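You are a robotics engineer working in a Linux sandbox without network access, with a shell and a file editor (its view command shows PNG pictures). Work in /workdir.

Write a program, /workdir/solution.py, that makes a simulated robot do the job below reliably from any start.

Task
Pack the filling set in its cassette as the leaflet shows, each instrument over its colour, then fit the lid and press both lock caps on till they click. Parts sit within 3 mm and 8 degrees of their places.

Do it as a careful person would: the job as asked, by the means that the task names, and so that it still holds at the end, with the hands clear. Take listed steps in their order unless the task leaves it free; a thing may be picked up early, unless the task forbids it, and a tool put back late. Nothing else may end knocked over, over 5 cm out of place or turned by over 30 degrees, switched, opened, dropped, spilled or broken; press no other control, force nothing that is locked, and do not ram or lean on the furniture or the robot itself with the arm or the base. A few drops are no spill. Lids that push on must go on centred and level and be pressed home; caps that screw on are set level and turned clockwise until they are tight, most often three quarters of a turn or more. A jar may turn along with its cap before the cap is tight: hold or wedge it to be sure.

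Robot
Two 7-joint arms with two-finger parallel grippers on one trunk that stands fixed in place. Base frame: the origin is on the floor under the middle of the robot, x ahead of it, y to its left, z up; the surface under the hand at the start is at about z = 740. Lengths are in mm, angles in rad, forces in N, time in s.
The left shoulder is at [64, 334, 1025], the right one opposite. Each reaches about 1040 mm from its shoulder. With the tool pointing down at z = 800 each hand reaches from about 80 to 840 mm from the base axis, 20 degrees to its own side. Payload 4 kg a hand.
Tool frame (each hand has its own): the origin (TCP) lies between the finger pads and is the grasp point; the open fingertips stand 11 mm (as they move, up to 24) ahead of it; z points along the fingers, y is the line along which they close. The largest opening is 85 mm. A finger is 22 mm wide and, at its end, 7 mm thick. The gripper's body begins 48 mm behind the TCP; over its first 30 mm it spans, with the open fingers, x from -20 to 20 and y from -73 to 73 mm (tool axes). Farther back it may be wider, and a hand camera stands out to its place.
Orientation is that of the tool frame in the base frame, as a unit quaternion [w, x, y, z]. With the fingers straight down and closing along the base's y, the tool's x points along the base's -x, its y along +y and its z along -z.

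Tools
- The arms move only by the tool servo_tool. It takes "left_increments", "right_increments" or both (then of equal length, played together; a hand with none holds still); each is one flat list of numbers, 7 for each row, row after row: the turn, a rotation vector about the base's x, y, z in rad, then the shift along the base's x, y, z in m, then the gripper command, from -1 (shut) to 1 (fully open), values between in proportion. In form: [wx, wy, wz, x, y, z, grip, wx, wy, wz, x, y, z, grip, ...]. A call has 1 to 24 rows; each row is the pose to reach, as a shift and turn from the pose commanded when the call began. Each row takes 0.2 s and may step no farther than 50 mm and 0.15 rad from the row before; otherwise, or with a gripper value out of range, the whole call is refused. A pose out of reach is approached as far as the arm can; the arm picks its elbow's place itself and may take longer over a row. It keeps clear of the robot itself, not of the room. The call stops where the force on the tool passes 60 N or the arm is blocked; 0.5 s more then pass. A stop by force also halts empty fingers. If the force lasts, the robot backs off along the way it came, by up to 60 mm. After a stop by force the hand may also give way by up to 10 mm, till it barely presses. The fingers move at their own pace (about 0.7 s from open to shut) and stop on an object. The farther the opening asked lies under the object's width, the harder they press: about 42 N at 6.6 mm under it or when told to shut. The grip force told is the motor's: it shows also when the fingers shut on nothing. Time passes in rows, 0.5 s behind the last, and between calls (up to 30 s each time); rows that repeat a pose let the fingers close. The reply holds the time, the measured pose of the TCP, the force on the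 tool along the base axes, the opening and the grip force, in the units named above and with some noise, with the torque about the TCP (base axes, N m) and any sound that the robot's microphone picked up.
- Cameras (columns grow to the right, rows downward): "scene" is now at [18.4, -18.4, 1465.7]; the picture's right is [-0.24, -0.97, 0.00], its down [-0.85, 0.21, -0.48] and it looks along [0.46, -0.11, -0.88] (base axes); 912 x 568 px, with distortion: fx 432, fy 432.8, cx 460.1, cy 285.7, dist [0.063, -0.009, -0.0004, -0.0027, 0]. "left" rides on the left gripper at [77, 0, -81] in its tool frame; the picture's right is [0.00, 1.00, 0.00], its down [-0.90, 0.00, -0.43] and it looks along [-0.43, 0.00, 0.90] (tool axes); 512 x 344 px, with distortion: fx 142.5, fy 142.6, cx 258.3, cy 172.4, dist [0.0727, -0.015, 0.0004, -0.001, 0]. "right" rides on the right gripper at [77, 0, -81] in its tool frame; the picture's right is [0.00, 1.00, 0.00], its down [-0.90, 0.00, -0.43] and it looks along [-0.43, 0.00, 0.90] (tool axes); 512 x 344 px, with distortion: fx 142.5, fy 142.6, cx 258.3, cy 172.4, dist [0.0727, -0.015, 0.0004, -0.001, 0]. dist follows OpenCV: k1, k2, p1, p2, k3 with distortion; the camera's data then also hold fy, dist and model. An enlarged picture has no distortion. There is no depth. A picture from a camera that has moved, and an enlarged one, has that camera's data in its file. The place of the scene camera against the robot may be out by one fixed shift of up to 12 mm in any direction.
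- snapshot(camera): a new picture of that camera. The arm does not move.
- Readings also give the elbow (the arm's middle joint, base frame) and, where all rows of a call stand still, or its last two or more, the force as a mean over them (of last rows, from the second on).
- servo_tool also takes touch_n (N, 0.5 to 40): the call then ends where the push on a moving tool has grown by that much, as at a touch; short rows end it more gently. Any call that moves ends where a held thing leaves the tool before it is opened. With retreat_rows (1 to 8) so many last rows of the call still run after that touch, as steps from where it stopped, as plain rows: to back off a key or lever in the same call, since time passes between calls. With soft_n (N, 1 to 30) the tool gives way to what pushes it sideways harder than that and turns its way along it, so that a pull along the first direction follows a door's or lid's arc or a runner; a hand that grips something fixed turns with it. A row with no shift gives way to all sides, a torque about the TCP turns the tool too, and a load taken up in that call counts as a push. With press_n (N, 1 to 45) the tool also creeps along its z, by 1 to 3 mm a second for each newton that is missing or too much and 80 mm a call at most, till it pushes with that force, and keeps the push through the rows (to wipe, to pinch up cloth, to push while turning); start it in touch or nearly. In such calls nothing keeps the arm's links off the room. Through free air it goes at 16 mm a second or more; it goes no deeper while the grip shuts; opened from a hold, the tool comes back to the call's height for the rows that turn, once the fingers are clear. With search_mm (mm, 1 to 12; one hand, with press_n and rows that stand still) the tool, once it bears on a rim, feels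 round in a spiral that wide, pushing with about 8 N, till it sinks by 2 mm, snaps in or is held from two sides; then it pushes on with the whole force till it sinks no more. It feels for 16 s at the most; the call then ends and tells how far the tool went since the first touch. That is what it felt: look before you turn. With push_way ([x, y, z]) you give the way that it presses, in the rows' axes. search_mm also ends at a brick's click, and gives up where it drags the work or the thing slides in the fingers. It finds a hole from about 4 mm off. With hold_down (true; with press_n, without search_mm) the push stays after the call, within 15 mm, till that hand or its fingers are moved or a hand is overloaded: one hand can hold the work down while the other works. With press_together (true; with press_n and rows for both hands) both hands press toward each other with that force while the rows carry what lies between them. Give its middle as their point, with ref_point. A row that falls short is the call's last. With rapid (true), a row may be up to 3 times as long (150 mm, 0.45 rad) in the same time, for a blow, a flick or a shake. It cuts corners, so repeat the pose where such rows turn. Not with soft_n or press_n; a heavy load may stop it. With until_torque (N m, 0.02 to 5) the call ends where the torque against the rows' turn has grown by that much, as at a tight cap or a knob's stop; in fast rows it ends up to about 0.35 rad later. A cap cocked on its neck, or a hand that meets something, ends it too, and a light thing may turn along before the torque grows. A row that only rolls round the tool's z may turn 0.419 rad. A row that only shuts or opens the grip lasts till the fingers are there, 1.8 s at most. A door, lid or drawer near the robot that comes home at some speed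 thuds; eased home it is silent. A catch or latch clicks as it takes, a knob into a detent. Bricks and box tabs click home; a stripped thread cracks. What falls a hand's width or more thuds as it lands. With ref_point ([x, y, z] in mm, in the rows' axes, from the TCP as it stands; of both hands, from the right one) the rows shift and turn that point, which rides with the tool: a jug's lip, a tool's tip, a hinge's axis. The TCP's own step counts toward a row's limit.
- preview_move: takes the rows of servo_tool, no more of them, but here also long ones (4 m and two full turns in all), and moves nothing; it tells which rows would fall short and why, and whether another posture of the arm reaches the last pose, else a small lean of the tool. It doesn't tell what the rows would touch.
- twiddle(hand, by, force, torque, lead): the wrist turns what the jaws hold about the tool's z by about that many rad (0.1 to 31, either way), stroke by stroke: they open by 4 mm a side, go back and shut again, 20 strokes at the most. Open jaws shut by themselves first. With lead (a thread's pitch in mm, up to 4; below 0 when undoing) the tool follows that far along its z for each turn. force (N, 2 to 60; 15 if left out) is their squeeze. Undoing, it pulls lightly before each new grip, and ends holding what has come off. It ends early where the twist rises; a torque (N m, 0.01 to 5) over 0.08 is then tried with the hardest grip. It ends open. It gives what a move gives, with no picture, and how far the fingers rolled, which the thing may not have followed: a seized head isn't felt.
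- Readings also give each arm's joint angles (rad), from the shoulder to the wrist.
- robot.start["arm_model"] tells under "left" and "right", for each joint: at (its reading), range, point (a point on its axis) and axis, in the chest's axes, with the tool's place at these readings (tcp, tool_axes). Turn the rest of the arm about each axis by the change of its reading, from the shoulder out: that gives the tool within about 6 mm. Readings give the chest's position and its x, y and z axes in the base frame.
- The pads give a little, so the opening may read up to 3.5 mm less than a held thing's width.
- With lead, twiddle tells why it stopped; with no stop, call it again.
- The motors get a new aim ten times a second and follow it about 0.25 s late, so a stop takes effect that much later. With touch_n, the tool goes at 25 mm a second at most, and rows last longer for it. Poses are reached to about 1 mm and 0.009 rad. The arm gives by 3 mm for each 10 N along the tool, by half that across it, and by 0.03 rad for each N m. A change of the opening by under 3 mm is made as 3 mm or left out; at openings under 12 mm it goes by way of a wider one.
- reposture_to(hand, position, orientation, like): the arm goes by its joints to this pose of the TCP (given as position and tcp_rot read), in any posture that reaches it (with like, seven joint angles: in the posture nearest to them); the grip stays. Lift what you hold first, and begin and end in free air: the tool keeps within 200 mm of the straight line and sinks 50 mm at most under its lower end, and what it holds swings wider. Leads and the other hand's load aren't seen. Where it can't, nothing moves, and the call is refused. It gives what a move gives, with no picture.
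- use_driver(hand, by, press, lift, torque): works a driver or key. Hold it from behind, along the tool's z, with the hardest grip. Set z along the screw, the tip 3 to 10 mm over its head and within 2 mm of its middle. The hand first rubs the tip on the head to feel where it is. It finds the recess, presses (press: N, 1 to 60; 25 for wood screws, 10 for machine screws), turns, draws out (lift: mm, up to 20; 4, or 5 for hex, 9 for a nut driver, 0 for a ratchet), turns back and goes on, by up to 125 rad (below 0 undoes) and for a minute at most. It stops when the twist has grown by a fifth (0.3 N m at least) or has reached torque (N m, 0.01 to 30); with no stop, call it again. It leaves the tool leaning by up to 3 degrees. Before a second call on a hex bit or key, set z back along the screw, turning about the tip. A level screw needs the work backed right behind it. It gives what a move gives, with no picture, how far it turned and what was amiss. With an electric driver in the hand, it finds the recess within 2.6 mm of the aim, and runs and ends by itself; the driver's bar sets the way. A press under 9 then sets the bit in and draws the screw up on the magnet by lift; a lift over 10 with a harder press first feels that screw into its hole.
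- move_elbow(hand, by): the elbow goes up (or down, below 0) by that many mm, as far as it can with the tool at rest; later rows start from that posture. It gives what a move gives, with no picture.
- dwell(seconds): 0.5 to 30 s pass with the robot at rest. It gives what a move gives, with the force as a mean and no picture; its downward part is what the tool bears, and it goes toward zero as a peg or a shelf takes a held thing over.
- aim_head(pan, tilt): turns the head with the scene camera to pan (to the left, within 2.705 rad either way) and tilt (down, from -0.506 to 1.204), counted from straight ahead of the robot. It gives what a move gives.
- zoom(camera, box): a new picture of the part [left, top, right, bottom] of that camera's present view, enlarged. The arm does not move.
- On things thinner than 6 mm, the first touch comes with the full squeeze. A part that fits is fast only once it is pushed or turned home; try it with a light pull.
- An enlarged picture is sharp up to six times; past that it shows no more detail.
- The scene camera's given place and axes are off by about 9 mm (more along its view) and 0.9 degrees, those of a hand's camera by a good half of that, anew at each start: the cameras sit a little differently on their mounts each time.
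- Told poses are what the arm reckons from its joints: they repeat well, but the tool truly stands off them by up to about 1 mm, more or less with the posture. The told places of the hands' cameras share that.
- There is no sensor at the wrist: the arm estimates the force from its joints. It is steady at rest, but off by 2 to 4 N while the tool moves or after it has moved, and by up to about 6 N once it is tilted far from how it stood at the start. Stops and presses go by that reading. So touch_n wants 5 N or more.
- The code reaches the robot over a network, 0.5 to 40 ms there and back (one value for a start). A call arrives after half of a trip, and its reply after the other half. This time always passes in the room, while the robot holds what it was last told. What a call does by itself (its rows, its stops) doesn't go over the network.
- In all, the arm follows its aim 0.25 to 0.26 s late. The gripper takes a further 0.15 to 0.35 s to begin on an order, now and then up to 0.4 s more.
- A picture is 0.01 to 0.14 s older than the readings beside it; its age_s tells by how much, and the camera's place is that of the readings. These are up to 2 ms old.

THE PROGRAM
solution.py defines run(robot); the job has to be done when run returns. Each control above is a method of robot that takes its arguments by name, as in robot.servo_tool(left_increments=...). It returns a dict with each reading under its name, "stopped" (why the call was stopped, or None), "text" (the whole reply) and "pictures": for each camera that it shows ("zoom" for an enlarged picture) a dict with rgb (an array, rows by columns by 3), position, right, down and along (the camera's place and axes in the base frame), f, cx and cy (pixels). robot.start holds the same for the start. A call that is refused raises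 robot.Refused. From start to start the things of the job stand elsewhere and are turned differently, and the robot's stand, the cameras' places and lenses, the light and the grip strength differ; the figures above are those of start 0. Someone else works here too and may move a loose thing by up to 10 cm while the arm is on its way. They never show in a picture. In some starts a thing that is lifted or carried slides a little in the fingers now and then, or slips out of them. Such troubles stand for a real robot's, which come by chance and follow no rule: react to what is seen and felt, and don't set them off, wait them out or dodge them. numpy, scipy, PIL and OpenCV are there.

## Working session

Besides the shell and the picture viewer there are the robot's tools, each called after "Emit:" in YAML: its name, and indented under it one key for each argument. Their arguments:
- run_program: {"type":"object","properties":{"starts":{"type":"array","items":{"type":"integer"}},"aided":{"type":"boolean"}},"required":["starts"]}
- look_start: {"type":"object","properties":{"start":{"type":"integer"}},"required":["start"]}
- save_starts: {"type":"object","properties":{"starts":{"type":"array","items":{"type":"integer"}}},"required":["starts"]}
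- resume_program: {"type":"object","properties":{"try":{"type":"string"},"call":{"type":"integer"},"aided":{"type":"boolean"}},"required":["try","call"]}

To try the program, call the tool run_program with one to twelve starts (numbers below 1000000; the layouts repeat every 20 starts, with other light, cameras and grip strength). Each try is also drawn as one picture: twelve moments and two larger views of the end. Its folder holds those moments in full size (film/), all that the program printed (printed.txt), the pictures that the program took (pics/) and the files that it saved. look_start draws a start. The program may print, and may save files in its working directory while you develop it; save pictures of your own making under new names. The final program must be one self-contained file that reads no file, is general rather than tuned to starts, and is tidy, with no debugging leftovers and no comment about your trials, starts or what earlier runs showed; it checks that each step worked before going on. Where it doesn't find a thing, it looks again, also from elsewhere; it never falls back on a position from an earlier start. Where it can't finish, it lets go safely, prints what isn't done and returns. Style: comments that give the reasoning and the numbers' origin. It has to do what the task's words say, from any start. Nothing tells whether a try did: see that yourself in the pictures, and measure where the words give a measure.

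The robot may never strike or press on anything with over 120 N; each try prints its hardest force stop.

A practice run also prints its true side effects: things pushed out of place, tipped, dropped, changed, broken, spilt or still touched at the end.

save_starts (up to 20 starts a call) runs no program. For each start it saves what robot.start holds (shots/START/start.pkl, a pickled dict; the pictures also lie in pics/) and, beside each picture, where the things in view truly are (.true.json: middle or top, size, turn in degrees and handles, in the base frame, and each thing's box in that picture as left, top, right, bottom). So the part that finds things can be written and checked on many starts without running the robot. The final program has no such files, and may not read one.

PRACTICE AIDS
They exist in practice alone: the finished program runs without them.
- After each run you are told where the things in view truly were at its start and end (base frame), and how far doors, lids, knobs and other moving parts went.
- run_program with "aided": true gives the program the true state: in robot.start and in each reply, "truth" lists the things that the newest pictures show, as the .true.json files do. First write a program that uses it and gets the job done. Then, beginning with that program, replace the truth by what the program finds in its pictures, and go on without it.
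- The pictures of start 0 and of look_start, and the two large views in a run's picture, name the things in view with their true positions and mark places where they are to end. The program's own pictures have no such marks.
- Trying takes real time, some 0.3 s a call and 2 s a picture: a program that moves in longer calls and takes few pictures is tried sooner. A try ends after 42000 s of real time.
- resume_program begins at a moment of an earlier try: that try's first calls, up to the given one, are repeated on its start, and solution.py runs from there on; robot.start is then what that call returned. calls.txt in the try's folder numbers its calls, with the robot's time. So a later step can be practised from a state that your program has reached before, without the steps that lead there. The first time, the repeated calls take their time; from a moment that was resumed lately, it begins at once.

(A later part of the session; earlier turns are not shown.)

```bash
cd /workdir && cat src/6_job.py
```

```text
# ---------------------------------------------------------------- the job

STATIONS = [np.array([-70, y, 0.0]) for y in (70, 250, -70, -250)]  # the views from these cover the bench
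# Places to try round a seat, along and across the part, the nearest first. The rims leave about 0.8 mm either
# way, so no place between them is missed; the four farthest corners are left out.
NUDGES = sorted(itertools.product((0, 1.2, -1.2, 2.4, -2.4), (0, 1.1, -1.1, 2.2, -2.2)), key=np.linalg.norm)[:-4]


class Unfinished(Exception):
    """The job can't go on."""


class Job:
    def __init__(self, robot):
        self.arms = [Arm(robot, side) for side in ("left", "right")]
        self.arm = None  # the one that is at work; the other is parked
        self.contents, self.lid, self.caps = filling_set()
        self.parts = [*self.contents, self.lid, *self.caps]
        self.fixtures = [(FURNITURE, SAME), (CASSETTE, SAME), (RIMS, SAME)]
        self.begun = False  # till then nothing can lie in the cassette

    def others(self, part):
        known = [other for other in self.parts if other is not part and other.pose is not None]
        return self.fixtures + [(other.shape, other.pose) for other in known]

    def use(self, arm):
        if self.arm not in (None, arm):
            self.arm.park()
        self.arm = arm
        return arm

    # ------------------------------------------------------------ getting to know the bench

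    def find_frame(self):
        """Find the cassette roughly: the hands start high enough to see the whole table."""
        guess = shift(560, 0, 740 - TABLE)  # the middle of the arms' reach, and the table's told height
        for step in (0, 1, -1):
            for arm in self.arms:
                if step:
                    arm.travel(arm.within_reach(arm.over([500 + 80 * step, arm.outward * 200], 1000, 180)))
                seen = find_cassette(arm.look(guess[:3, 3], 200), guess, 300, 20)
                if seen is not None:
                    for each in self.arms:
                        each.adopt(shift(seen[:3, 3]) @ turn(Z, yaw(seen)))
                        each.unwind()
                        each.park()
                    return
        raise Unfinished("the cassette is not to be seen")

    def calibrate(self, arm):
        """Feel the height of the empty cassette's floor, then view the cassette from several sides."""
        floor = shift(-40, 0, FLOOR + fingertip(0)) @ turn(Z, arm.easy_heading(DOWN)) @ DOWN
        arm.travel(lifted(floor), 0)
        arm.move(shift(0, 0, 24) @ floor)
        arm.adopt(shift(0, 0, arm.feel_down(floor, 24)))
        arm.move(lifted(arm.aim))
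        views = []
        for height in (130, 170):
            # Turning on one spot would not tell a twist of the camera from a twist of the cassette.
            for twist, x, y, rise in ((-110, -50, 50, 0), (-35, 30, -50, 40), (35, 30, 50, 0), (110, -50, -50, 40)):
                arm.travel(arm.within_reach(arm.over([x, y], height + rise, arm.easy_heading(DOWN) + twist)))
                views.append(arm.look([0, 0, 0], 100))
            result = calibrate(views)
            if result:
                arm.mount, arm.cast = result[0], colour_cast(views)
                return arm.adopt(result[1])
        raise Unfinished(f"the {arm.side} hand's camera can't make out the cassette")

    def inspect(self, point, span=None):
        """Two views of a place, wide ones or of that span round it.

        They lie apart on a slant, which gives depth to edges of any direction.
        """
        near = self.arms[int(point[1] < 0)]
        arm = self.use(near if self.arm is None or abs(point[1]) > 60 else self.arm)
        height = 200 if span is None else 80 + span
        about = 180 + arm.outward * (90 if abs(point[1]) > 280 else -90)  # near a wall the wrist keeps inward
        middle = arm.within_reach(arm.over(point, height, about), 45)
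        area = box((-200, 190), (-130, 130), [0]) if span is None else box((-span, span), (-span, span), [0])
        views = []
        for step in (-0.15 * height, 0.15 * height):
            arm.travel(shift(step, step * arm.outward, 0) @ middle)
            views.append(arm.look(point + area))
        return views

    def close_up(self, part, pose):
        return self.inspect(part.middle(pose), part.shape.radius + 25)

    def surfaces(self, places):
        """These places, sorted by the heights at which a part may lie there."""
        board = np.all((places > BOARD[0]) & (places < BOARD[1]), axis=1)
        cassette = over_cassette(places)
        tops = [RIM + 3] if self.lid.packed else [FLOOR, 7, 20]  # the lid, or the floor, rims and instruments
        return ([(0, places[board & ~cassette]), (TABLE, places[~board])]
                + [(top, places[cassette]) for top in tops if self.begun])

    def candidates(self, part, point, views):
        places = grid(BENCH[:, 0], np.clip([point[1] - 170, point[1] + 170], *BENCH[:, 1]))
        return spot(part, views, self.others(part), self.surfaces(places))

    def scrutinised(self, part, doubtful):
        """The best fit near a doubtful pose, in pictures from close by."""
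        x, y, _ = part.middle(doubtful)
        surfaces = self.surfaces(grid((x - 25, x + 25), (y - 25, y + 25)))
        views = self.close_up(part, doubtful)
        return best_of(spot(replace(part, pose=doubtful), views, self.others(part), surfaces))

    def find(self, part, seen=()):
        """Look for a part in views that were taken before, then where it was last, then all over the bench."""
        last = part.middle(part.seat if part.pose is None else part.pose) * [1, 1, 0]
        tour = [last, *sorted(STATIONS, key=lambda station: np.linalg.norm(station - last))]
        best = Fit(FAIR, None)
        for point, views in itertools.chain(seen, ((point, self.inspect(point)) for point in tour)):
            for fit, doubt in zip(self.candidates(part, point, views), DOUBTS):
                if best.agreement < GOOD and fit.agreement > best.agreement - doubt:
                    best = best_of([best, fit if fit.agreement > GOOD else self.scrutinised(part, fit.pose)])
            if best.agreement >= GOOD:
                break
        if best.pose is None:
            raise Unfinished(f"the {part.name} is not to be seen")
        part.pose = part.levelled(best.pose)

    def survey(self):
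        """Calibrate both cameras and find every part.

        The unmistakable ones come first, so that their edges can't be taken for the others.
        """
        self.find_frame()
        seen = []
        for arm, points in zip(self.arms, (STATIONS[:2], STATIONS[2:])):
            self.calibrate(self.use(arm))
            seen += [(point, self.inspect(point)) for point in points]
        order = sorted(self.parts, key=lambda part: (part.colour == "grey", -part.shape.radius))
        for part in order:
            fit = best_of(fit for point, views in seen for fit in self.candidates(part, point, views))
            if fit.agreement > GOOD:
                part.pose = part.levelled(fit.pose)
                if part.stand:
                    part.home = part.pose
                    self.fixtures.append((part.stand, part.home))
        for part in order:
            if part.pose is None:
                self.find(part, seen[::-1])
        self.begun = True

    # ------------------------------------------------------------ handling a part

    def choose(self, part):
        """The best plan that the robot says it can carry out, if there is one."""
        extra = [0.7 * (arm is not self.arm) for arm in self.arms]  # change hands only for a clear gain
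        for plan in itertools.islice(plans(part, self.arms, extra, self.others(part)), 30):
            source, target = plan.source @ plan.hold.tool, plan.target @ plan.hold.tool
            if self.use(plan.arm).can_reach([lifted(backed(source)), source, lifted(target, part, plan.target),
                                             target, lifted(backed(target))]):
                return plan
        return None

    def reconsider(self, part):
        """No hold fits the part. A closer look may show that it doesn't lie as it was thought to."""
        before, closer = part.pose, self.scrutinised(part, part.pose)
        if closer.agreement > FAIR:
            part.pose = part.levelled(closer.pose)
        else:
            self.find(part)
        off, turned = part.apart(part.pose, before)
        if off < 1.5 and turned < 5:
            raise Unfinished(f"the {part.name} can't be gripped where it lies")

    def sight(self, part, pose):
        """The part as it shows from where the arm stands, if it is near that pose."""
        span = max(6, part.shape.radius / 2.5)  # a long part also fits fairly well when slid along itself
        fit = follow(part.shape, pose, self.arm.look(apply(pose, part.shape.corners), 12), self.others(part), span)
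        return part.unspun(fit.pose, pose) if fit.agreement > FAIR else None

    def holding(self, hold):
        """The pads give by up to 3.5 mm. An opening wider than the part means that something else is caught too."""
        return -min(4, hold.width / 2) < self.arm.opening - hold.width < 1.5

    def let_go(self, opening):
        self.arm.grip(opening)
        self.arm.move(backed(self.arm.aim), step=15)
        self.arm.move(lifted(self.arm.aim))

    def take(self, part, plan):
        """Grip the part if two looks on the way down show it lying still; returns its pose, or else None."""
        arm, hold, pose = self.arm, plan.hold, plan.source
        roomy = clearance(gripper(hold.width + MARGIN), pose @ hold.tool, self.others(part) + [(part.shape, pose)]) > 1
        opening = hold.width + (MARGIN if roomy else RELEASE)
        arrived = arm.travel(lifted(backed(pose @ hold.tool)), opening)
        for tolerance in (6, 2.5):  # how far a look may differ from the one before, if nothing has moved
            pose, before = self.sight(part, pose) if arrived else None, pose
            if pose is None or part.apart(pose, before)[0] > tolerance:
                arm.move(lifted(arm.aim))
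                return None
            tool = pose @ hold.tool
            arrived = arm.move(backed(tool) if tolerance == 6 else tool, step=10, touch_n=10)
        if arrived:
            arm.grip(0)
            slide = way_out(part, pose, self.others(part))
            if self.holding(hold) and (slide is SAME or arm.move(slide @ tool, step=5, touch_n=10)):
                return slide @ pose
        self.let_go(opening)
        return None

    def refit(self, part, hold, target):
        """Measure the cassette and the held part in one picture; returns the hold as it truly is, or else None.

        The cassette has some play, the arm's error varies with its posture, and the board may have been moved.
        """
        shape, pose = (LID, self.lid.seat) if self.lid.packed else (CASSETTE, SAME)
        held = self.arm.pose @ inverse(hold.tool)
        view = self.arm.look(np.vstack([box((-95, 95), (-95, 95), [pose[2, 3]]), apply(held, part.shape.corners)]), 5)
        hold = as_held(part, hold, view)
        if part is self.lid:  # it hides the cassette
            return hold
        others = [(other.shape, other.pose) for other in self.parts if other.packed and other.shape is not shape]
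        for span, arms in ((4, [self.arm]), (100, self.arms)):
            fit = follow(shape, pose, view, others + [(part.shape, held)], span)
            if fit.agreement > GOOD:
                for arm in arms:
                    arm.adopt(fit.pose @ inverse(pose))
                return hold if self.arm.move(lifted(target @ hold.tool, part, target)) else None
        return None

    def lower(self, part, hold, target):
        """Carry the part to a pose and feel it into place; tells whether it is down."""
        arm = self.arm
        arm.move(lifted(arm.aim, part, arm.aim @ inverse(hold.tool)), step=20)
        if not (self.holding(hold) and arm.travel(lifted(target @ hold.tool, part, target))):
            return False
        if part.apart(target, part.seat)[0] > 1:
            return self.set_down(hold, target, np.inf)  # anywhere else, it is down where it touches
        hold = self.refit(part, hold, target)
        if hold is None:
            return False
        return self.slot_in(hold, target) if part.shape is CARD else self.set_down(hold, target, part.leeway)

    def set_down(self, hold, target, leeway):
        """Feel for the place where the part goes down to within that leeway, and ease the push there."""
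        arm = self.arm
        for along, across in NUDGES:
            tool = target @ shift(along, across, 0) @ hold.tool
            arm.move(shift(0, 0, 14) @ tool, step=10, touch_n=10)  # just above the pins, teeth and rims
            if not self.holding(hold):
                return False
            height = arm.feel_down(tool, 4)
            if height < leeway:
                arm.move(shift(0, 0, height - 0.3) @ tool)
                return True
            arm.move(shift(0, 0, max(height + 4, 14)) @ tool)
        return False

    def slot_in(self, hold, target):
        """Feel the card in between its rails and end posts, which are 8 high and leave it 0.4 mm all round.

        Tilted, its lower corner finds the gap between the rails while both ends are clear of the posts.
        Then that corner is pushed against its post, and the other end swings down just inside the other.
        """
        arm, tilted = self.arm, shift(0, 0, 6.8) @ turn(Y, -7) @ hold.tool
        # It's tried in steps of half the play: first every other place, then those in between.
        for across in (0, 0.6, -0.6, 1.2, -1.2, 1.8, -1.8, 0.3, -0.3, 0.9, -0.9, 1.5, -1.5, 2.2, -2.2):
            arm.move(target @ shift(4, across, 6) @ tilted, step=10, touch_n=10)
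            if not self.holding(hold):
                return False
            if arm.feel_down(target @ shift(4, across, 0) @ tilted, 0, 1.5) > 1.5:  # on a rail it stands 3 higher
                continue
            for along in (-1.2, -3):
                arm.move(target @ shift(along, across, 0) @ tilted, step=2)
                if arm.feel_down(target @ shift(along, across, 0) @ hold.tool, 0) < 4:
                    arm.move(target @ shift(along + 1.2, across, 0) @ hold.tool)
                    return True
            arm.move(shift(0, 0, 8) @ arm.aim)
        return False

    def seated(self, part):
        """Within two thirds of the 3 mm and 8 degrees allowed."""
        off, turned = part.apart(part.pose, part.seat)
        return off < 2 and turned < 5.5

    def pack(self, part):
        """Move the part till it is seen in its seat. After any mishap it is looked for afresh."""
        sure = True
        for _ in range(10):
            if not sure:
                self.find(part)
            if self.seated(part):
                part.packed = True
                return
            plan, sure = self.choose(part), True
            if plan is None:
                self.reconsider(part)
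                continue
            # If this hold fails, another one is to be favoured next time.
            part.holds = [hold._replace(penalty=hold.penalty + 2 * (hold is plan.hold)) for hold in part.holds]
            source, sure = self.take(part, plan), False
            if source is None:
                continue
            down = self.lower(part, plan.hold, plan.target)
            if not down and self.holding(plan.hold):
                self.lower(part, plan.hold, source)  # back, for a fresh grip
            part.pose = self.arm.pose @ inverse(plan.hold.tool)
            self.let_go(plan.hold.width + RELEASE)
            seen = self.sight(part, plan.target) if down else None
            if seen is not None:
                part.pose, sure = part.levelled(seen), True
        raise Unfinished(f"the {part.name} won't go into its place")

    def check_contents(self):
        """Before the lid hides them: are all parts still where they were put? A doubt gets a closer look."""
        def in_place(part, views):
            fit = refine(part.shape, part.seat, views, self.others(part), slack=3)
            return fit.agreement > FAIR and part.apart(fit.pose, part.seat)[0] < 2.5

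        wide = self.inspect(np.zeros(3))
        for part in self.contents:
            if not (in_place(part, wide) or in_place(part, self.close_up(part, part.seat))):
                part.packed = False
                self.find(part)
                self.pack(part)

    def press(self, cap):
        """Press a cap home with the shut fingertips: in their grip it would slide before it clicks."""
        top = cap.seat @ shift(0, 0, CAP.corners[:, 2].max() + fingertip(0))
        arm = self.use(self.arms[int(top[1, 3] < 0)])
        tool = top @ turn(Z, arm.easy_heading(top @ DOWN)) @ DOWN
        arm.travel(lifted(tool), 0)
        arm.move(shift(0, 0, 8) @ tool)
        arm.feel_down(tool, 6)
        for _ in range(25):  # stretched out, the arm gives by as much as 8 mm for 10 N
            reply = arm.play([shift(0, 0, -2) @ arm.aim])
            clicked = "snap" in reply["text"] or "click" in reply["text"]
            firm = reply["stopped"] or reply[arm.side + "_wrist_force"][2] > 50  # no push fit needs over 45 N
            if clicked or firm:
                break
        arm.move(shift(0, 0, 4) @ tool, step=5)
        # A cap that stays silent under the full force may have been home already: then it is felt 2 mm down.
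        home = clicked or (firm and abs(arm.feel_down(tool, 6) + 2.2) < 0.6)
        arm.move(lifted(tool))
        return home

    def lock(self, cap):
        for _ in range(3):
            self.pack(cap)
            cap.packed = self.press(cap)
            if cap.packed:
                return
            self.find(cap)
        raise Unfinished("a lock cap won't click")

    def work(self):
        """The leaflet's steps in their order."""
        self.survey()
        for part in self.contents:
            self.pack(part)
        self.check_contents()
        self.pack(self.lid)
        for cap in self.caps:
            self.lock(cap)

    def withdraw(self):
        """Set down whatever the fingers still hold, and take the hand out of the way."""
        arm = self.arm
        if arm.asked == 0 and arm.opening > 1:
            arm.feel_down(arm.aim, arm.aim[2, 3])
            self.let_go(arm.opening + RELEASE)
        arm.move(lifted(arm.aim))
        arm.park()


def run(robot):
    job = Job(robot)
    try:
        job.work()
    except (Unfinished, robot.Refused) as trouble:
        print("Stopped:", trouble)
    if job.arm:
        job.withdraw()
    missing = [part.name for part in job.parts if not part.packed]
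    print("Not done: " + ", ".join(missing) if missing else "The set is packed and locked.")
```

Emit:
run_program:
  starts: [224,225,226,227,228,229,230,231,232,233,234,235]

```text
start 224: the program ran to its end; ended at 855 s after 749 calls; force stops 0; side effects: none; picture: runs/046_start224/film.png
truly, at the start (base frame, mm): small bur holder middle [441.0, -150.0, 762.0], turned -90.0 degrees; small steel pot middle [371.0, -273.0, 762.0], turned 43.0 degrees; indicator card middle [391.0, -150.0, 762.0], turned -90.0 degrees; notched rack middle [438.0, -30.0, 759.0], turned 0.0 degrees; notched rack middle [388.0, -30.0, 759.0], turned 0.0 degrees; red handled mirror middle [461.0, -341.0, 763.0], turned -90.0 degrees; orange handled probe middle [551.0, -340.0, 763.0], turned -90.0 degrees; yellow handled probe middle [640.0, -339.0, 763.0], turned -90.0 degrees; green handled excavator middle [416.0, -327.0, 763.0], turned -90.0 degrees; blue handled plugger middle [596.0, -327.0, 763.0], turned -90.0 degrees; purple handled burnisher middle [506.0, -327.0, 763.0], turned -90.0 degrees; slotted steel lid middle [549.0, 153.0, 760.0], turned 0.0 degrees; lock cap middle [390.0, 150.0, 757.0], turned -42.0 degrees; lock cap middle [385.0, 75.0, 757.0], turned -170.0 degrees; work board middle [516.0, -85.0, 751.0], turned -90.0 degrees; filling set cassette middle [574.0, -85.0, 771.0], turned -90.0 degrees
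truly, at the end (base frame, mm): small bur holder middle [652.0, -29.0, 765.0], turned -90.0 degrees; small steel pot middle [651.0, -148.0, 765.0], turned 36.0 degrees; notched rack middle [559.0, -42.0, 762.0], turned -90.0 degrees; notched rack middle [559.0, -126.0, 762.0], turned -90.0 degrees; red handled mirror middle [499.0, -98.0, 766.0], turned -90.0 degrees; orange handled probe middle [523.0, -98.0, 766.0], turned -90.0 degrees; yellow handled probe middle [546.0, -97.0, 767.0], turned -90.0 degrees; green handled excavator middle [571.0, -86.0, 766.0], turned -90.0 degrees; blue handled plugger middle [595.0, -85.0, 766.0], turned -90.0 degrees; purple handled burnisher middle [619.0, -85.0, 766.0], turned -90.0 degrees; slotted steel lid middle [574.0, -84.0, 790.0], turned -90.0 degrees; lock cap middle [574.0, 26.0, 791.0], turned -42.0 degrees; lock cap middle [574.0, -196.0, 791.0], turned 161.0 degrees; linen tub middle [816.0, 310.0, 782.0], turned -90.0 degrees; orange t-shirt middle [825.0, 320.0, 779.0], its own corners (two of the hem, then the upper outer ends) [[744.0, 325.0, 746.0], [820.0, 343.0, 745.0], [841.0, 222.0, 745.0], [764.0, 393.0, 747.0]], the middle of its top edge [917.0, 268.0, 746.0], 17% lying open; work board middle [516.0, -85.0, 751.0], turned -90.0 degrees
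The set is packed and locked.

start 225: the program ran to its end; ended at 639 s after 538 calls; force stops 0; side effects: none; picture: runs/046_start225/film.png
truly, at the start (base frame, mm): small bur holder middle [391.0, -50.0, 762.0], turned -90.0 degrees; small steel pot middle [510.0, -137.0, 762.0], turned -26.0 degrees; indicator card middle [341.0, -50.0, 762.0], turned -90.0 degrees; notched rack middle [388.0, 70.0, 759.0], turned 0.0 degrees; notched rack middle [329.0, 59.0, 759.0], turned 10.0 degrees; red handled mirror middle [411.0, -241.0, 763.0], turned -90.0 degrees; orange handled probe middle [501.0, -240.0, 763.0], turned -90.0 degrees; yellow handled probe middle [590.0, -239.0, 763.0], turned -90.0 degrees; green handled excavator middle [366.0, -227.0, 763.0], turned -90.0 degrees; blue handled plugger middle [546.0, -227.0, 763.0], turned -90.0 degrees; purple handled burnisher middle [456.0, -227.0, 763.0], turned -90.0 degrees; slotted steel lid middle [499.0, 253.0, 760.0], turned 0.0 degrees; lock cap middle [327.0, 255.0, 757.0], turned -105.0 degrees; lock cap middle [338.0, 215.0, 757.0], turned -90.0 degrees; filling set cassette middle [524.0, 15.0, 771.0], turned -90.0 degrees; work board middle [466.0, 15.0, 751.0], turned -90.0 degrees
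truly, at the end (base frame, mm): small bur holder middle [601.0, 72.0, 765.0], turned -91.0 degrees; small steel pot middle [601.0, -48.0, 765.0], turned 34.0 degrees; indicator card middle [601.0, 10.0, 765.0], turned -90.0 degrees; notched rack middle [509.0, -26.0, 762.0], turned -90.0 degrees; notched rack middle [510.0, 57.0, 762.0], turned -90.0 degrees; red handled mirror middle [450.0, 1.0, 766.0], turned -90.0 degrees; orange handled probe middle [474.0, 3.0, 766.0], turned -90.0 degrees; yellow handled probe middle [496.0, 3.0, 766.0], turned -90.0 degrees; green handled excavator middle [521.0, 16.0, 766.0], turned -90.0 degrees; blue handled plugger middle [545.0, 15.0, 766.0], turned -90.0 degrees; purple handled burnisher middle [569.0, 16.0, 766.0], turned -90.0 degrees; slotted steel lid middle [524.0, 16.0, 790.0], turned -90.0 degrees; lock cap middle [524.0, 127.0, 791.0], turned -80.0 degrees; lock cap middle [524.0, -95.0, 791.0], turned -30.0 degrees; orange t-shirt middle [775.0, 420.0, 779.0], its own corners (two of the hem, then the upper outer ends) [[694.0, 425.0, 746.0], [770.0, 443.0, 745.0], [791.0, 322.0, 745.0], [714.0, 493.0, 747.0]], the middle of its top edge [867.0, 368.0, 746.0], 17% lying open; linen tub middle [766.0, 410.0, 782.0], turned -90.0 degrees
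The set is packed and locked.

start 226: the program ran to its end; ended at 618 s after 521 calls; force stops 0; side effects: none; picture: runs/046_start226/film.png
truly, at the start (base frame, mm): small bur holder middle [391.0, -50.0, 762.0], turned -90.0 degrees; small steel pot middle [318.0, -170.0, 762.0], turned 2.0 degrees; indicator card middle [341.0, -50.0, 762.0], turned -90.0 degrees; notched rack middle [388.0, 70.0, 759.0], turned 0.0 degrees; notched rack middle [338.0, 70.0, 759.0], turned 0.0 degrees; red handled mirror middle [411.0, -241.0, 763.0], turned -90.0 degrees; orange handled probe middle [501.0, -240.0, 763.0], turned -90.0 degrees; yellow handled probe middle [590.0, -239.0, 763.0], turned -90.0 degrees; green handled excavator middle [366.0, -227.0, 763.0], turned -90.0 degrees; blue handled plugger middle [546.0, -227.0, 763.0], turned -90.0 degrees; purple handled burnisher middle [456.0, -227.0, 763.0], turned -90.0 degrees; slotted steel lid middle [499.0, 253.0, 760.0], turned 0.0 degrees; lock cap middle [353.0, 223.0, 757.0], turned 4.0 degrees; lock cap middle [340.0, 172.0, 757.0], turned -148.0 degrees; filling set cassette middle [524.0, 15.0, 771.0], turned -90.0 degrees; work board middle [466.0, 15.0, 751.0], turned -90.0 degrees
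truly, at the end (base frame, mm): small bur holder middle [601.0, 71.0, 765.0], turned -90.0 degrees; small steel pot middle [601.0, -48.0, 765.0], turned -28.0 degrees; indicator card middle [601.0, 10.0, 765.0], turned -90.0 degrees; notched rack middle [509.0, 58.0, 762.0], turned -90.0 degrees; notched rack middle [509.0, -26.0, 762.0], turned -90.0 degrees; red handled mirror middle [449.0, 1.0, 766.0], turned -90.0 degrees; orange handled probe middle [473.0, 2.0, 766.0], turned -90.0 degrees; yellow handled probe middle [496.0, 3.0, 766.0], turned -90.0 degrees; green handled excavator middle [521.0, 15.0, 766.0], turned -89.0 degrees; blue handled plugger middle [545.0, 15.0, 766.0], turned -90.0 degrees; purple handled burnisher middle [569.0, 15.0, 766.0], turned -90.0 degrees; slotted steel lid middle [525.0, 15.0, 790.0], turned -90.0 degrees; lock cap middle [524.0, 127.0, 791.0], turned 3.0 degrees; lock cap middle [524.0, -95.0, 791.0], turned -152.0 degrees; orange t-shirt middle [775.0, 420.0, 779.0], its own corners (two of the hem, then the upper outer ends) [[694.0, 425.0, 746.0], [770.0, 443.0, 745.0], [791.0, 322.0, 745.0], [714.0, 493.0, 747.0]], the middle of its top edge [867.0, 368.0, 746.0], 17% lying open; linen tub middle [766.0, 410.0, 782.0], turned -90.0 degrees
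The set is packed and locked.

start 227: the program ran to its end; ended at 660 s after 579 calls; force stops 0; side effects: none; picture: runs/046_start227/film.png
truly, at the start (base frame, mm): small bur holder middle [391.0, -150.0, 762.0], turned -90.0 degrees; small steel pot middle [320.0, -203.0, 762.0], turned -23.0 degrees; indicator card middle [341.0, -150.0, 762.0], turned -90.0 degrees; notched rack middle [388.0, -30.0, 759.0], turned 0.0 degrees; notched rack middle [338.0, -30.0, 759.0], turned 0.0 degrees; red handled mirror middle [411.0, -341.0, 763.0], turned -90.0 degrees; orange handled probe middle [501.0, -340.0, 763.0], turned -90.0 degrees; yellow handled probe middle [590.0, -340.0, 763.0], turned -90.0 degrees; green handled excavator middle [366.0, -327.0, 763.0], turned -90.0 degrees; blue handled plugger middle [546.0, -327.0, 763.0], turned -90.0 degrees; purple handled burnisher middle [456.0, -327.0, 763.0], turned -90.0 degrees; slotted steel lid middle [499.0, 153.0, 760.0], turned 0.0 degrees; lock cap middle [338.0, 185.0, 757.0], turned -90.0 degrees; lock cap middle [331.0, 143.0, 757.0], turned 14.0 degrees; filling set cassette middle [524.0, -85.0, 771.0], turned -90.0 degrees; work board middle [466.0, -85.0, 751.0], turned -90.0 degrees
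truly, at the end (base frame, mm): small bur holder middle [601.0, -29.0, 765.0], turned -90.0 degrees; small steel pot middle [602.0, -149.0, 765.0], turned 97.0 degrees; indicator card middle [601.0, -91.0, 765.0], turned -90.0 degrees; notched rack middle [510.0, -126.0, 762.0], turned -90.0 degrees; notched rack middle [510.0, -42.0, 762.0], turned -90.0 degrees; red handled mirror middle [450.0, -99.0, 766.0], turned -90.0 degrees; orange handled probe middle [474.0, -98.0, 766.0], turned -90.0 degrees; yellow handled probe middle [496.0, -97.0, 766.0], turned -90.0 degrees; green handled excavator middle [521.0, -85.0, 766.0], turned -90.0 degrees; blue handled plugger middle [545.0, -84.0, 766.0], turned -90.0 degrees; purple handled burnisher middle [569.0, -85.0, 766.0], turned -90.0 degrees; slotted steel lid middle [525.0, -84.0, 790.0], turned -90.0 degrees; lock cap middle [524.0, -196.0, 791.0], turned -120.0 degrees; lock cap middle [525.0, 26.0, 791.0], turned 15.0 degrees; orange t-shirt middle [775.0, 320.0, 779.0], its own corners (two of the hem, then the upper outer ends) [[694.0, 325.0, 746.0], [770.0, 343.0, 745.0], [791.0, 222.0, 745.0], [714.0, 393.0, 747.0]], the middle of its top edge [867.0, 267.0, 746.0], 17% lying open; linen tub middle [766.0, 310.0, 782.0], turned -90.0 degrees
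The set is packed and locked.

start 228: the program ran to its end; ended at 729 s after 615 calls; force stops 0; side effects: none; picture: runs/046_start228/film.png
truly, at the start (base frame, mm): small bur holder middle [375.0, -157.0, 762.0], turned -135.0 degrees; small steel pot middle [293.0, -153.0, 756.0], turned -33.0 degrees; indicator card middle [341.0, -150.0, 762.0], turned -90.0 degrees; notched rack middle [388.0, -30.0, 759.0], turned 0.0 degrees; notched rack middle [338.0, -30.0, 759.0], turned 0.0 degrees; red handled mirror middle [411.0, -341.0, 763.0], turned -90.0 degrees; orange handled probe middle [501.0, -340.0, 763.0], turned -90.0 degrees; yellow handled probe middle [590.0, -339.0, 763.0], turned -90.0 degrees; green handled excavator middle [366.0, -327.0, 763.0], turned -90.0 degrees; blue handled plugger middle [546.0, -327.0, 763.0], turned -90.0 degrees; purple handled burnisher middle [456.0, -327.0, 763.0], turned -90.0 degrees; slotted steel lid middle [499.0, 153.0, 760.0], turned 0.0 degrees; lock cap middle [341.0, 171.0, 757.0], turned 101.0 degrees; lock cap middle [351.0, 122.0, 757.0], turned -63.0 degrees; filling set cassette middle [524.0, -85.0, 771.0], turned -90.0 degrees; work board middle [466.0, -85.0, 751.0], turned -90.0 degrees
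truly, at the end (base frame, mm): small bur holder middle [601.0, -29.0, 765.0], turned -90.0 degrees; small steel pot middle [601.0, -149.0, 765.0], turned -157.0 degrees; indicator card middle [601.0, -91.0, 765.0], turned -90.0 degrees; notched rack middle [509.0, -42.0, 762.0], turned -90.0 degrees; notched rack middle [509.0, -126.0, 762.0], turned -90.0 degrees; red handled mirror middle [449.0, -99.0, 766.0], turned -90.0 degrees; orange handled probe middle [473.0, -97.0, 766.0], turned -90.0 degrees; yellow handled probe middle [496.0, -97.0, 766.0], turned -90.0 degrees; green handled excavator middle [521.0, -85.0, 766.0], turned -90.0 degrees; blue handled plugger middle [545.0, -85.0, 766.0], turned -90.0 degrees; purple handled burnisher middle [569.0, -85.0, 766.0], turned -90.0 degrees; slotted steel lid middle [524.0, -85.0, 790.0], turned -90.0 degrees; lock cap middle [524.0, 27.0, 791.0], turned 98.0 degrees; lock cap middle [524.0, -195.0, 791.0], turned -94.0 degrees; orange t-shirt middle [775.0, 320.0, 779.0], its own corners (two of the hem, then the upper outer ends) [[694.0, 325.0, 746.0], [770.0, 343.0, 745.0], [791.0, 222.0, 745.0], [714.0, 393.0, 747.0]], the middle of its top edge [867.0, 268.0, 746.0], 17% lying open; linen tub middle [766.0, 310.0, 782.0], turned -90.0 degrees
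The set is packed and locked.

start 229: the program ran to its end; ended at 791 s after 711 calls; force stops 0; side effects: none; picture: runs/046_start229/film.png
truly, at the start (base frame, mm): small bur holder middle [333.0, -137.0, 762.0], turned -75.0 degrees; small steel pot middle [260.0, -135.0, 762.0], turned 161.0 degrees; indicator card middle [291.0, -100.0, 762.0], turned -90.0 degrees; notched rack middle [338.0, 20.0, 759.0], turned 0.0 degrees; notched rack middle [288.0, 20.0, 759.0], turned 0.0 degrees; red handled mirror middle [361.0, -291.0, 763.0], turned -90.0 degrees; orange handled probe middle [451.0, -290.0, 763.0], turned -90.0 degrees; yellow handled probe middle [540.0, -289.0, 763.0], turned -90.0 degrees; green handled excavator middle [316.0, -277.0, 763.0], turned -90.0 degrees; blue handled plugger middle [496.0, -277.0, 763.0], turned -90.0 degrees; purple handled burnisher middle [406.0, -277.0, 763.0], turned -90.0 degrees; slotted steel lid middle [449.0, 203.0, 760.0], turned 0.0 degrees; lock cap middle [304.0, 232.0, 757.0], turned 13.0 degrees; lock cap middle [288.0, 165.0, 757.0], turned -90.0 degrees; leaflet middle [703.0, -81.0, 873.0], turned -90.0 degrees; filling set cassette middle [474.0, -35.0, 771.0], turned -90.0 degrees
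truly, at the end (base frame, mm): small bur holder middle [551.0, 21.0, 765.0], turned -90.0 degrees; small steel pot middle [551.0, -99.0, 765.0], turned -38.0 degrees; indicator card middle [551.0, -41.0, 765.0], turned -90.0 degrees; notched rack middle [459.0, 7.0, 762.0], turned -90.0 degrees; notched rack middle [459.0, -77.0, 762.0], turned -90.0 degrees; red handled mirror middle [399.0, -49.0, 766.0], turned -90.0 degrees; orange handled probe middle [423.0, -49.0, 766.0], turned -90.0 degrees; yellow handled probe middle [445.0, -48.0, 766.0], turned -90.0 degrees; green handled excavator middle [470.0, -35.0, 766.0], turned -90.0 degrees; blue handled plugger middle [494.0, -35.0, 766.0], turned -90.0 degrees; purple handled burnisher middle [519.0, -35.0, 766.0], turned -90.0 degrees; slotted steel lid middle [474.0, -36.0, 790.0], turned -90.0 degrees; lock cap middle [474.0, 76.0, 791.0], turned 72.0 degrees; lock cap middle [474.0, -146.0, 791.0], turned -60.0 degrees; orange t-shirt middle [725.0, 370.0, 779.0], its own corners (two of the hem, then the upper outer ends) [[644.0, 375.0, 746.0], [720.0, 393.0, 745.0], [741.0, 272.0, 745.0], [664.0, 443.0, 747.0]], the middle of its top edge [817.0, 318.0, 746.0], 17% lying open; linen tub middle [716.0, 360.0, 782.0], turned -90.0 degrees
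The set is packed and locked.

start 230: the program ran to its end; ended at 796 s after 676 calls; force stops 0; side effects: none; picture: runs/046_start230/film.png
truly, at the start (base frame, mm): small bur holder middle [341.0, -100.0, 762.0], turned -90.0 degrees; small steel pot middle [226.0, -160.0, 751.0], turned -91.0 degrees; indicator card middle [291.0, -100.0, 762.0], turned -90.0 degrees; notched rack middle [338.0, 20.0, 759.0], turned 0.0 degrees; notched rack middle [288.0, 20.0, 759.0], turned 0.0 degrees; red handled mirror middle [361.0, -291.0, 763.0], turned -90.0 degrees; orange handled probe middle [451.0, -290.0, 763.0], turned -90.0 degrees; yellow handled probe middle [540.0, -290.0, 763.0], turned -90.0 degrees; green handled excavator middle [316.0, -277.0, 763.0], turned -90.0 degrees; blue handled plugger middle [496.0, -277.0, 763.0], turned -90.0 degrees; purple handled burnisher middle [406.0, -277.0, 763.0], turned -90.0 degrees; slotted steel lid middle [449.0, 203.0, 760.0], turned 0.0 degrees; lock cap middle [288.0, 235.0, 757.0], turned -90.0 degrees; lock cap middle [288.0, 165.0, 757.0], turned -90.0 degrees; filling set cassette middle [474.0, -35.0, 771.0], turned -90.0 degrees; work board middle [416.0, -35.0, 751.0], turned -90.0 degrees
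truly, at the end (base frame, mm): small bur holder middle [552.0, 21.0, 765.0], turned -90.0 degrees; small steel pot middle [551.0, -99.0, 765.0], turned -44.0 degrees; indicator card middle [551.0, -41.0, 765.0], turned -90.0 degrees; notched rack middle [460.0, 8.0, 762.0], turned -90.0 degrees; notched rack middle [460.0, -76.0, 762.0], turned -90.0 degrees; red handled mirror middle [400.0, -49.0, 766.0], turned -90.0 degrees; orange handled probe middle [424.0, -48.0, 766.0], turned -90.0 degrees; yellow handled probe middle [446.0, -48.0, 766.0], turned -90.0 degrees; green handled excavator middle [472.0, -35.0, 766.0], turned -90.0 degrees; blue handled plugger middle [495.0, -35.0, 766.0], turned -90.0 degrees; purple handled burnisher middle [519.0, -34.0, 766.0], turned -90.0 degrees; slotted steel lid middle [474.0, -35.0, 790.0], turned -90.0 degrees; lock cap middle [474.0, -146.0, 791.0], turned -30.0 degrees; lock cap middle [474.0, 76.0, 791.0], turned -59.0 degrees; orange t-shirt middle [725.0, 370.0, 779.0], its own corners (two of the hem, then the upper outer ends) [[644.0, 375.0, 746.0], [720.0, 393.0, 745.0], [741.0, 272.0, 745.0], [664.0, 443.0, 747.0]], the middle of its top edge [817.0, 317.0, 746.0], 17% lying open; linen tub middle [716.0, 360.0, 782.0], turned -90.0 degrees
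The set is packed and locked.

start 231: the program ran to its end; ended at 645 s after 561 calls; force stops 0; side effects: none; picture: runs/046_start231/film.png
truly, at the start (base frame, mm): small bur holder middle [341.0, -100.0, 762.0], turned -90.0 degrees; small steel pot middle [370.0, -198.0, 762.0], turned 0.0 degrees; indicator card middle [291.0, -100.0, 762.0], turned -90.0 degrees; notched rack middle [338.0, 20.0, 759.0], turned 0.0 degrees; notched rack middle [288.0, 20.0, 759.0], turned 0.0 degrees; red handled mirror middle [361.0, -291.0, 763.0], turned -90.0 degrees; orange handled probe middle [451.0, -290.0, 763.0], turned -90.0 degrees; yellow handled probe middle [540.0, -289.0, 763.0], turned -90.0 degrees; green handled excavator middle [316.0, -277.0, 763.0], turned -90.0 degrees; blue handled plugger middle [496.0, -277.0, 763.0], turned -90.0 degrees; purple handled burnisher middle [406.0, -277.0, 763.0], turned -90.0 degrees; slotted steel lid middle [449.0, 203.0, 760.0], turned 0.0 degrees; lock cap middle [288.0, 235.0, 757.0], turned -90.0 degrees; lock cap middle [288.0, 165.0, 757.0], turned -90.0 degrees; filling set cassette middle [474.0, -35.0, 771.0], turned -90.0 degrees; work board middle [416.0, -35.0, 751.0], turned -90.0 degrees
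truly, at the end (base frame, mm): small bur holder middle [551.0, 22.0, 765.0], turned -90.0 degrees; small steel pot middle [551.0, -98.0, 765.0], turned -31.0 degrees; indicator card middle [551.0, -41.0, 765.0], turned -90.0 degrees; notched rack middle [459.0, -76.0, 762.0], turned -90.0 degrees; notched rack middle [459.0, 8.0, 762.0], turned -90.0 degrees; red handled mirror middle [399.0, -48.0, 766.0], turned -90.0 degrees; orange handled probe middle [423.0, -47.0, 766.0], turned -90.0 degrees; yellow handled probe middle [446.0, -47.0, 766.0], turned -90.0 degrees; green handled excavator middle [471.0, -35.0, 766.0], turned -90.0 degrees; blue handled plugger middle [495.0, -35.0, 766.0], turned -90.0 degrees; purple handled burnisher middle [519.0, -33.0, 766.0], turned -90.0 degrees; slotted steel lid middle [474.0, -35.0, 790.0], turned -90.0 degrees; lock cap middle [474.0, 77.0, 791.0], turned -22.0 degrees; lock cap middle [474.0, -145.0, 791.0], turned -60.0 degrees; orange t-shirt middle [725.0, 370.0, 779.0], its own corners (two of the hem, then the upper outer ends) [[644.0, 375.0, 746.0], [720.0, 393.0, 745.0], [741.0, 272.0, 745.0], [664.0, 443.0, 747.0]], the middle of its top edge [817.0, 318.0, 746.0], 17% lying open; linen tub middle [716.0, 360.0, 782.0], turned -90.0 degrees
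The set is packed and locked.

start 232: the program ran to its end; ended at 673 s after 572 calls; force stops 0; side effects: none; picture: runs/046_start232/film.png
truly, at the start (base frame, mm): small bur holder middle [341.0, -100.0, 762.0], turned -90.0 degrees; small steel pot middle [265.0, -195.0, 762.0], turned 45.0 degrees; indicator card middle [291.0, -100.0, 762.0], turned -90.0 degrees; notched rack middle [338.0, 20.0, 759.0], turned 0.0 degrees; notched rack middle [288.0, 20.0, 759.0], turned 0.0 degrees; red handled mirror middle [361.0, -291.0, 763.0], turned -90.0 degrees; orange handled probe middle [451.0, -290.0, 763.0], turned -90.0 degrees; yellow handled probe middle [540.0, -289.0, 763.0], turned -90.0 degrees; green handled excavator middle [316.0, -277.0, 763.0], turned -90.0 degrees; blue handled plugger middle [496.0, -277.0, 763.0], turned -90.0 degrees; purple handled burnisher middle [406.0, -277.0, 763.0], turned -90.0 degrees; slotted steel lid middle [449.0, 203.0, 760.0], turned 0.0 degrees; lock cap middle [288.0, 235.0, 757.0], turned -90.0 degrees; lock cap middle [299.0, 144.0, 757.0], turned -95.0 degrees; leaflet middle [697.0, -33.0, 873.0], turned -91.0 degrees; filling set cassette middle [474.0, -35.0, 771.0], turned -90.0 degrees
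truly, at the end (base frame, mm): small bur holder middle [552.0, 21.0, 765.0], turned -90.0 degrees; indicator card middle [552.0, -41.0, 765.0], turned -90.0 degrees; notched rack middle [460.0, 8.0, 762.0], turned -90.0 degrees; notched rack middle [460.0, -76.0, 762.0], turned -90.0 degrees; red handled mirror middle [401.0, -49.0, 766.0], turned -90.0 degrees; orange handled probe middle [424.0, -47.0, 766.0], turned -90.0 degrees; yellow handled probe middle [447.0, -46.0, 765.0], turned -90.0 degrees; green handled excavator middle [472.0, -35.0, 766.0], turned -90.0 degrees; blue handled plugger middle [496.0, -35.0, 766.0], turned -90.0 degrees; purple handled burnisher middle [520.0, -33.0, 766.0], turned -90.0 degrees; slotted steel lid middle [475.0, -34.0, 790.0], turned -90.0 degrees; lock cap middle [475.0, -145.0, 791.0], turned -30.0 degrees; lock cap middle [475.0, 77.0, 791.0], turned -129.0 degrees; orange t-shirt middle [725.0, 370.0, 779.0], its own corners (two of the hem, then the upper outer ends) [[644.0, 375.0, 746.0], [720.0, 393.0, 745.0], [741.0, 272.0, 745.0], [664.0, 443.0, 747.0]], the middle of its top edge [817.0, 318.0, 746.0], 17% lying open; linen tub middle [716.0, 360.0, 782.0], turned -90.0 degrees; filling set cassette middle [475.0, -34.0, 771.0], turned -90.0 degrees
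The set is packed and locked.

start 233: the program ran to its end; ended at 644 s after 566 calls; force stops 0; side effects: none; picture: runs/046_start233/film.png
truly, at the start (base frame, mm): small bur holder middle [341.0, -100.0, 762.0], turned -90.0 degrees; small steel pot middle [539.0, -194.0, 762.0], turned 156.0 degrees; indicator card middle [291.0, -100.0, 762.0], turned -90.0 degrees; notched rack middle [338.0, 20.0, 759.0], turned 0.0 degrees; notched rack middle [288.0, 20.0, 759.0], turned 0.0 degrees; red handled mirror middle [361.0, -291.0, 763.0], turned -90.0 degrees; orange handled probe middle [451.0, -290.0, 763.0], turned -90.0 degrees; yellow handled probe middle [540.0, -289.0, 763.0], turned -90.0 degrees; green handled excavator middle [316.0, -277.0, 763.0], turned -90.0 degrees; blue handled plugger middle [496.0, -277.0, 763.0], turned -90.0 degrees; purple handled burnisher middle [406.0, -277.0, 763.0], turned -90.0 degrees; slotted steel lid middle [449.0, 203.0, 760.0], turned 0.0 degrees; lock cap middle [284.0, 119.0, 757.0], turned 93.0 degrees; lock cap middle [297.0, 198.0, 757.0], turned -50.0 degrees; filling set cassette middle [474.0, -35.0, 771.0], turned -90.0 degrees; leaflet middle [692.0, -47.0, 873.0], turned -91.0 degrees
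truly, at the end (base frame, mm): small bur holder middle [551.0, 21.0, 765.0], turned -90.0 degrees; small steel pot middle [552.0, -98.0, 765.0], turned 127.0 degrees; indicator card middle [551.0, -40.0, 765.0], turned -90.0 degrees; notched rack middle [459.0, -77.0, 762.0], turned -90.0 degrees; notched rack middle [459.0, 7.0, 762.0], turned -90.0 degrees; red handled mirror middle [400.0, -48.0, 766.0], turned -90.0 degrees; orange handled probe middle [423.0, -48.0, 766.0], turned -89.0 degrees; yellow handled probe middle [446.0, -47.0, 766.0], turned -90.0 degrees; green handled excavator middle [471.0, -35.0, 766.0], turned -90.0 degrees; blue handled plugger middle [495.0, -34.0, 766.0], turned -90.0 degrees; purple handled burnisher middle [519.0, -34.0, 766.0], turned -90.0 degrees; slotted steel lid middle [474.0, -35.0, 790.0], turned -90.0 degrees; lock cap middle [474.0, -145.0, 791.0], turned 63.0 degrees; lock cap middle [474.0, 77.0, 791.0], turned -46.0 degrees; orange t-shirt middle [725.0, 370.0, 779.0], its own corners (two of the hem, then the upper outer ends) [[644.0, 375.0, 746.0], [720.0, 393.0, 745.0], [741.0, 272.0, 745.0], [664.0, 443.0, 747.0]], the middle of its top edge [817.0, 318.0, 746.0], 17% lying open; linen tub middle [716.0, 360.0, 782.0], turned -90.0 degrees
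The set is packed and locked.

start 234: the program ran to its end; ended at 782 s after 617 calls; force stops 0; side effects: none; picture: runs/046_start234/film.png
truly, at the start (base frame, mm): small bur holder middle [425.0, -53.0, 762.0], turned -5.0 degrees; small steel pot middle [317.0, -135.0, 751.0], turned 82.0 degrees; indicator card middle [391.0, -50.0, 762.0], turned -90.0 degrees; notched rack middle [438.0, 70.0, 759.0], turned 0.0 degrees; notched rack middle [388.0, 70.0, 759.0], turned 0.0 degrees; red handled mirror middle [461.0, -241.0, 763.0], turned -90.0 degrees; orange handled probe middle [551.0, -240.0, 763.0], turned -90.0 degrees; yellow handled probe middle [640.0, -239.0, 763.0], turned -90.0 degrees; green handled excavator middle [416.0, -227.0, 763.0], turned -90.0 degrees; blue handled plugger middle [596.0, -227.0, 763.0], turned -90.0 degrees; purple handled burnisher middle [506.0, -227.0, 763.0], turned -90.0 degrees; slotted steel lid middle [549.0, 253.0, 760.0], turned 0.0 degrees; lock cap middle [405.0, 268.0, 757.0], turned 89.0 degrees; lock cap middle [392.0, 183.0, 757.0], turned 47.0 degrees; work board middle [516.0, 15.0, 751.0], turned -90.0 degrees; filling set cassette middle [574.0, 15.0, 771.0], turned -90.0 degrees
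truly, at the end (base frame, mm): small bur holder middle [650.0, 71.0, 765.0], turned 90.0 degrees; small steel pot middle [651.0, -48.0, 765.0], turned -139.0 degrees; indicator card middle [651.0, 9.0, 765.0], turned -90.0 degrees; notched rack middle [559.0, 58.0, 762.0], turned -90.0 degrees; notched rack middle [559.0, -26.0, 762.0], turned -90.0 degrees; red handled mirror middle [499.0, 2.0, 766.0], turned -90.0 degrees; orange handled probe middle [523.0, 2.0, 766.0], turned -90.0 degrees; yellow handled probe middle [545.0, 2.0, 766.0], turned -90.0 degrees; green handled excavator middle [571.0, 16.0, 766.0], turned -90.0 degrees; blue handled plugger middle [595.0, 16.0, 766.0], turned -90.0 degrees; purple handled burnisher middle [619.0, 15.0, 766.0], turned -90.0 degrees; slotted steel lid middle [574.0, 15.0, 790.0], turned -90.0 degrees; lock cap middle [574.0, 127.0, 791.0], turned 58.0 degrees; lock cap middle [574.0, -95.0, 791.0], turned 48.0 degrees; linen tub middle [816.0, 410.0, 782.0], turned -90.0 degrees; orange t-shirt middle [825.0, 420.0, 779.0], its own corners (two of the hem, then the upper outer ends) [[744.0, 425.0, 746.0], [820.0, 443.0, 745.0], [841.0, 322.0, 745.0], [764.0, 493.0, 747.0]], the middle of its top edge [917.0, 368.0, 746.0], 17% lying open
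The set is packed and locked.

start 235: the program ran to its end; ended at 675 s after 573 calls; force stops 0; side effects: none; picture: runs/046_start235/film.png
truly, at the start (base frame, mm): small bur holder middle [341.0, -150.0, 762.0], turned -90.0 degrees; small steel pot middle [243.0, -229.0, 756.0], turned 119.0 degrees; indicator card middle [291.0, -150.0, 762.0], turned -90.0 degrees; notched rack middle [338.0, -30.0, 759.0], turned 0.0 degrees; notched rack middle [292.0, -1.0, 759.0], turned 173.0 degrees; red handled mirror middle [361.0, -341.0, 763.0], turned -90.0 degrees; orange handled probe middle [451.0, -340.0, 763.0], turned -90.0 degrees; yellow handled probe middle [540.0, -339.0, 763.0], turned -90.0 degrees; green handled excavator middle [316.0, -327.0, 763.0], turned -90.0 degrees; blue handled plugger middle [496.0, -327.0, 763.0], turned -90.0 degrees; purple handled burnisher middle [406.0, -327.0, 763.0], turned -90.0 degrees; slotted steel lid middle [449.0, 153.0, 760.0], turned 0.0 degrees; lock cap middle [302.0, 215.0, 757.0], turned 93.0 degrees; lock cap middle [295.0, 138.0, 757.0], turned 23.0 degrees; work board middle [416.0, -85.0, 751.0], turned -90.0 degrees; filling set cassette middle [474.0, -85.0, 771.0], turned -90.0 degrees
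truly, at the end (base frame, mm): small bur holder middle [552.0, -28.0, 765.0], turned -90.0 degrees; small steel pot middle [552.0, -149.0, 765.0], turned 33.0 degrees; indicator card middle [551.0, -91.0, 765.0], turned -90.0 degrees; notched rack middle [459.0, -126.0, 762.0], turned -90.0 degrees; notched rack middle [459.0, -42.0, 762.0], turned 90.0 degrees; red handled mirror middle [400.0, -99.0, 766.0], turned -90.0 degrees; orange handled probe middle [423.0, -98.0, 766.0], turned -90.0 degrees; yellow handled probe middle [446.0, -97.0, 766.0], turned -90.0 degrees; green handled excavator middle [471.0, -85.0, 766.0], turned -90.0 degrees; blue handled plugger middle [495.0, -85.0, 766.0], turned -90.0 degrees; purple handled burnisher middle [519.0, -85.0, 766.0], turned -90.0 degrees; slotted steel lid middle [475.0, -84.0, 790.0], turned -90.0 degrees; lock cap middle [474.0, 27.0, 791.0], turned 153.0 degrees; lock cap middle [474.0, -195.0, 791.0], turned 80.0 degrees; orange t-shirt middle [725.0, 320.0, 779.0], its own corners (two of the hem, then the upper outer ends) [[644.0, 325.0, 746.0], [720.0, 343.0, 745.0], [741.0, 222.0, 745.0], [664.0, 393.0, 747.0]], the middle of its top edge [817.0, 268.0, 746.0], 17% lying open; linen tub middle [716.0, 310.0, 782.0], turned -90.0 degrees
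The set is packed and locked.
```

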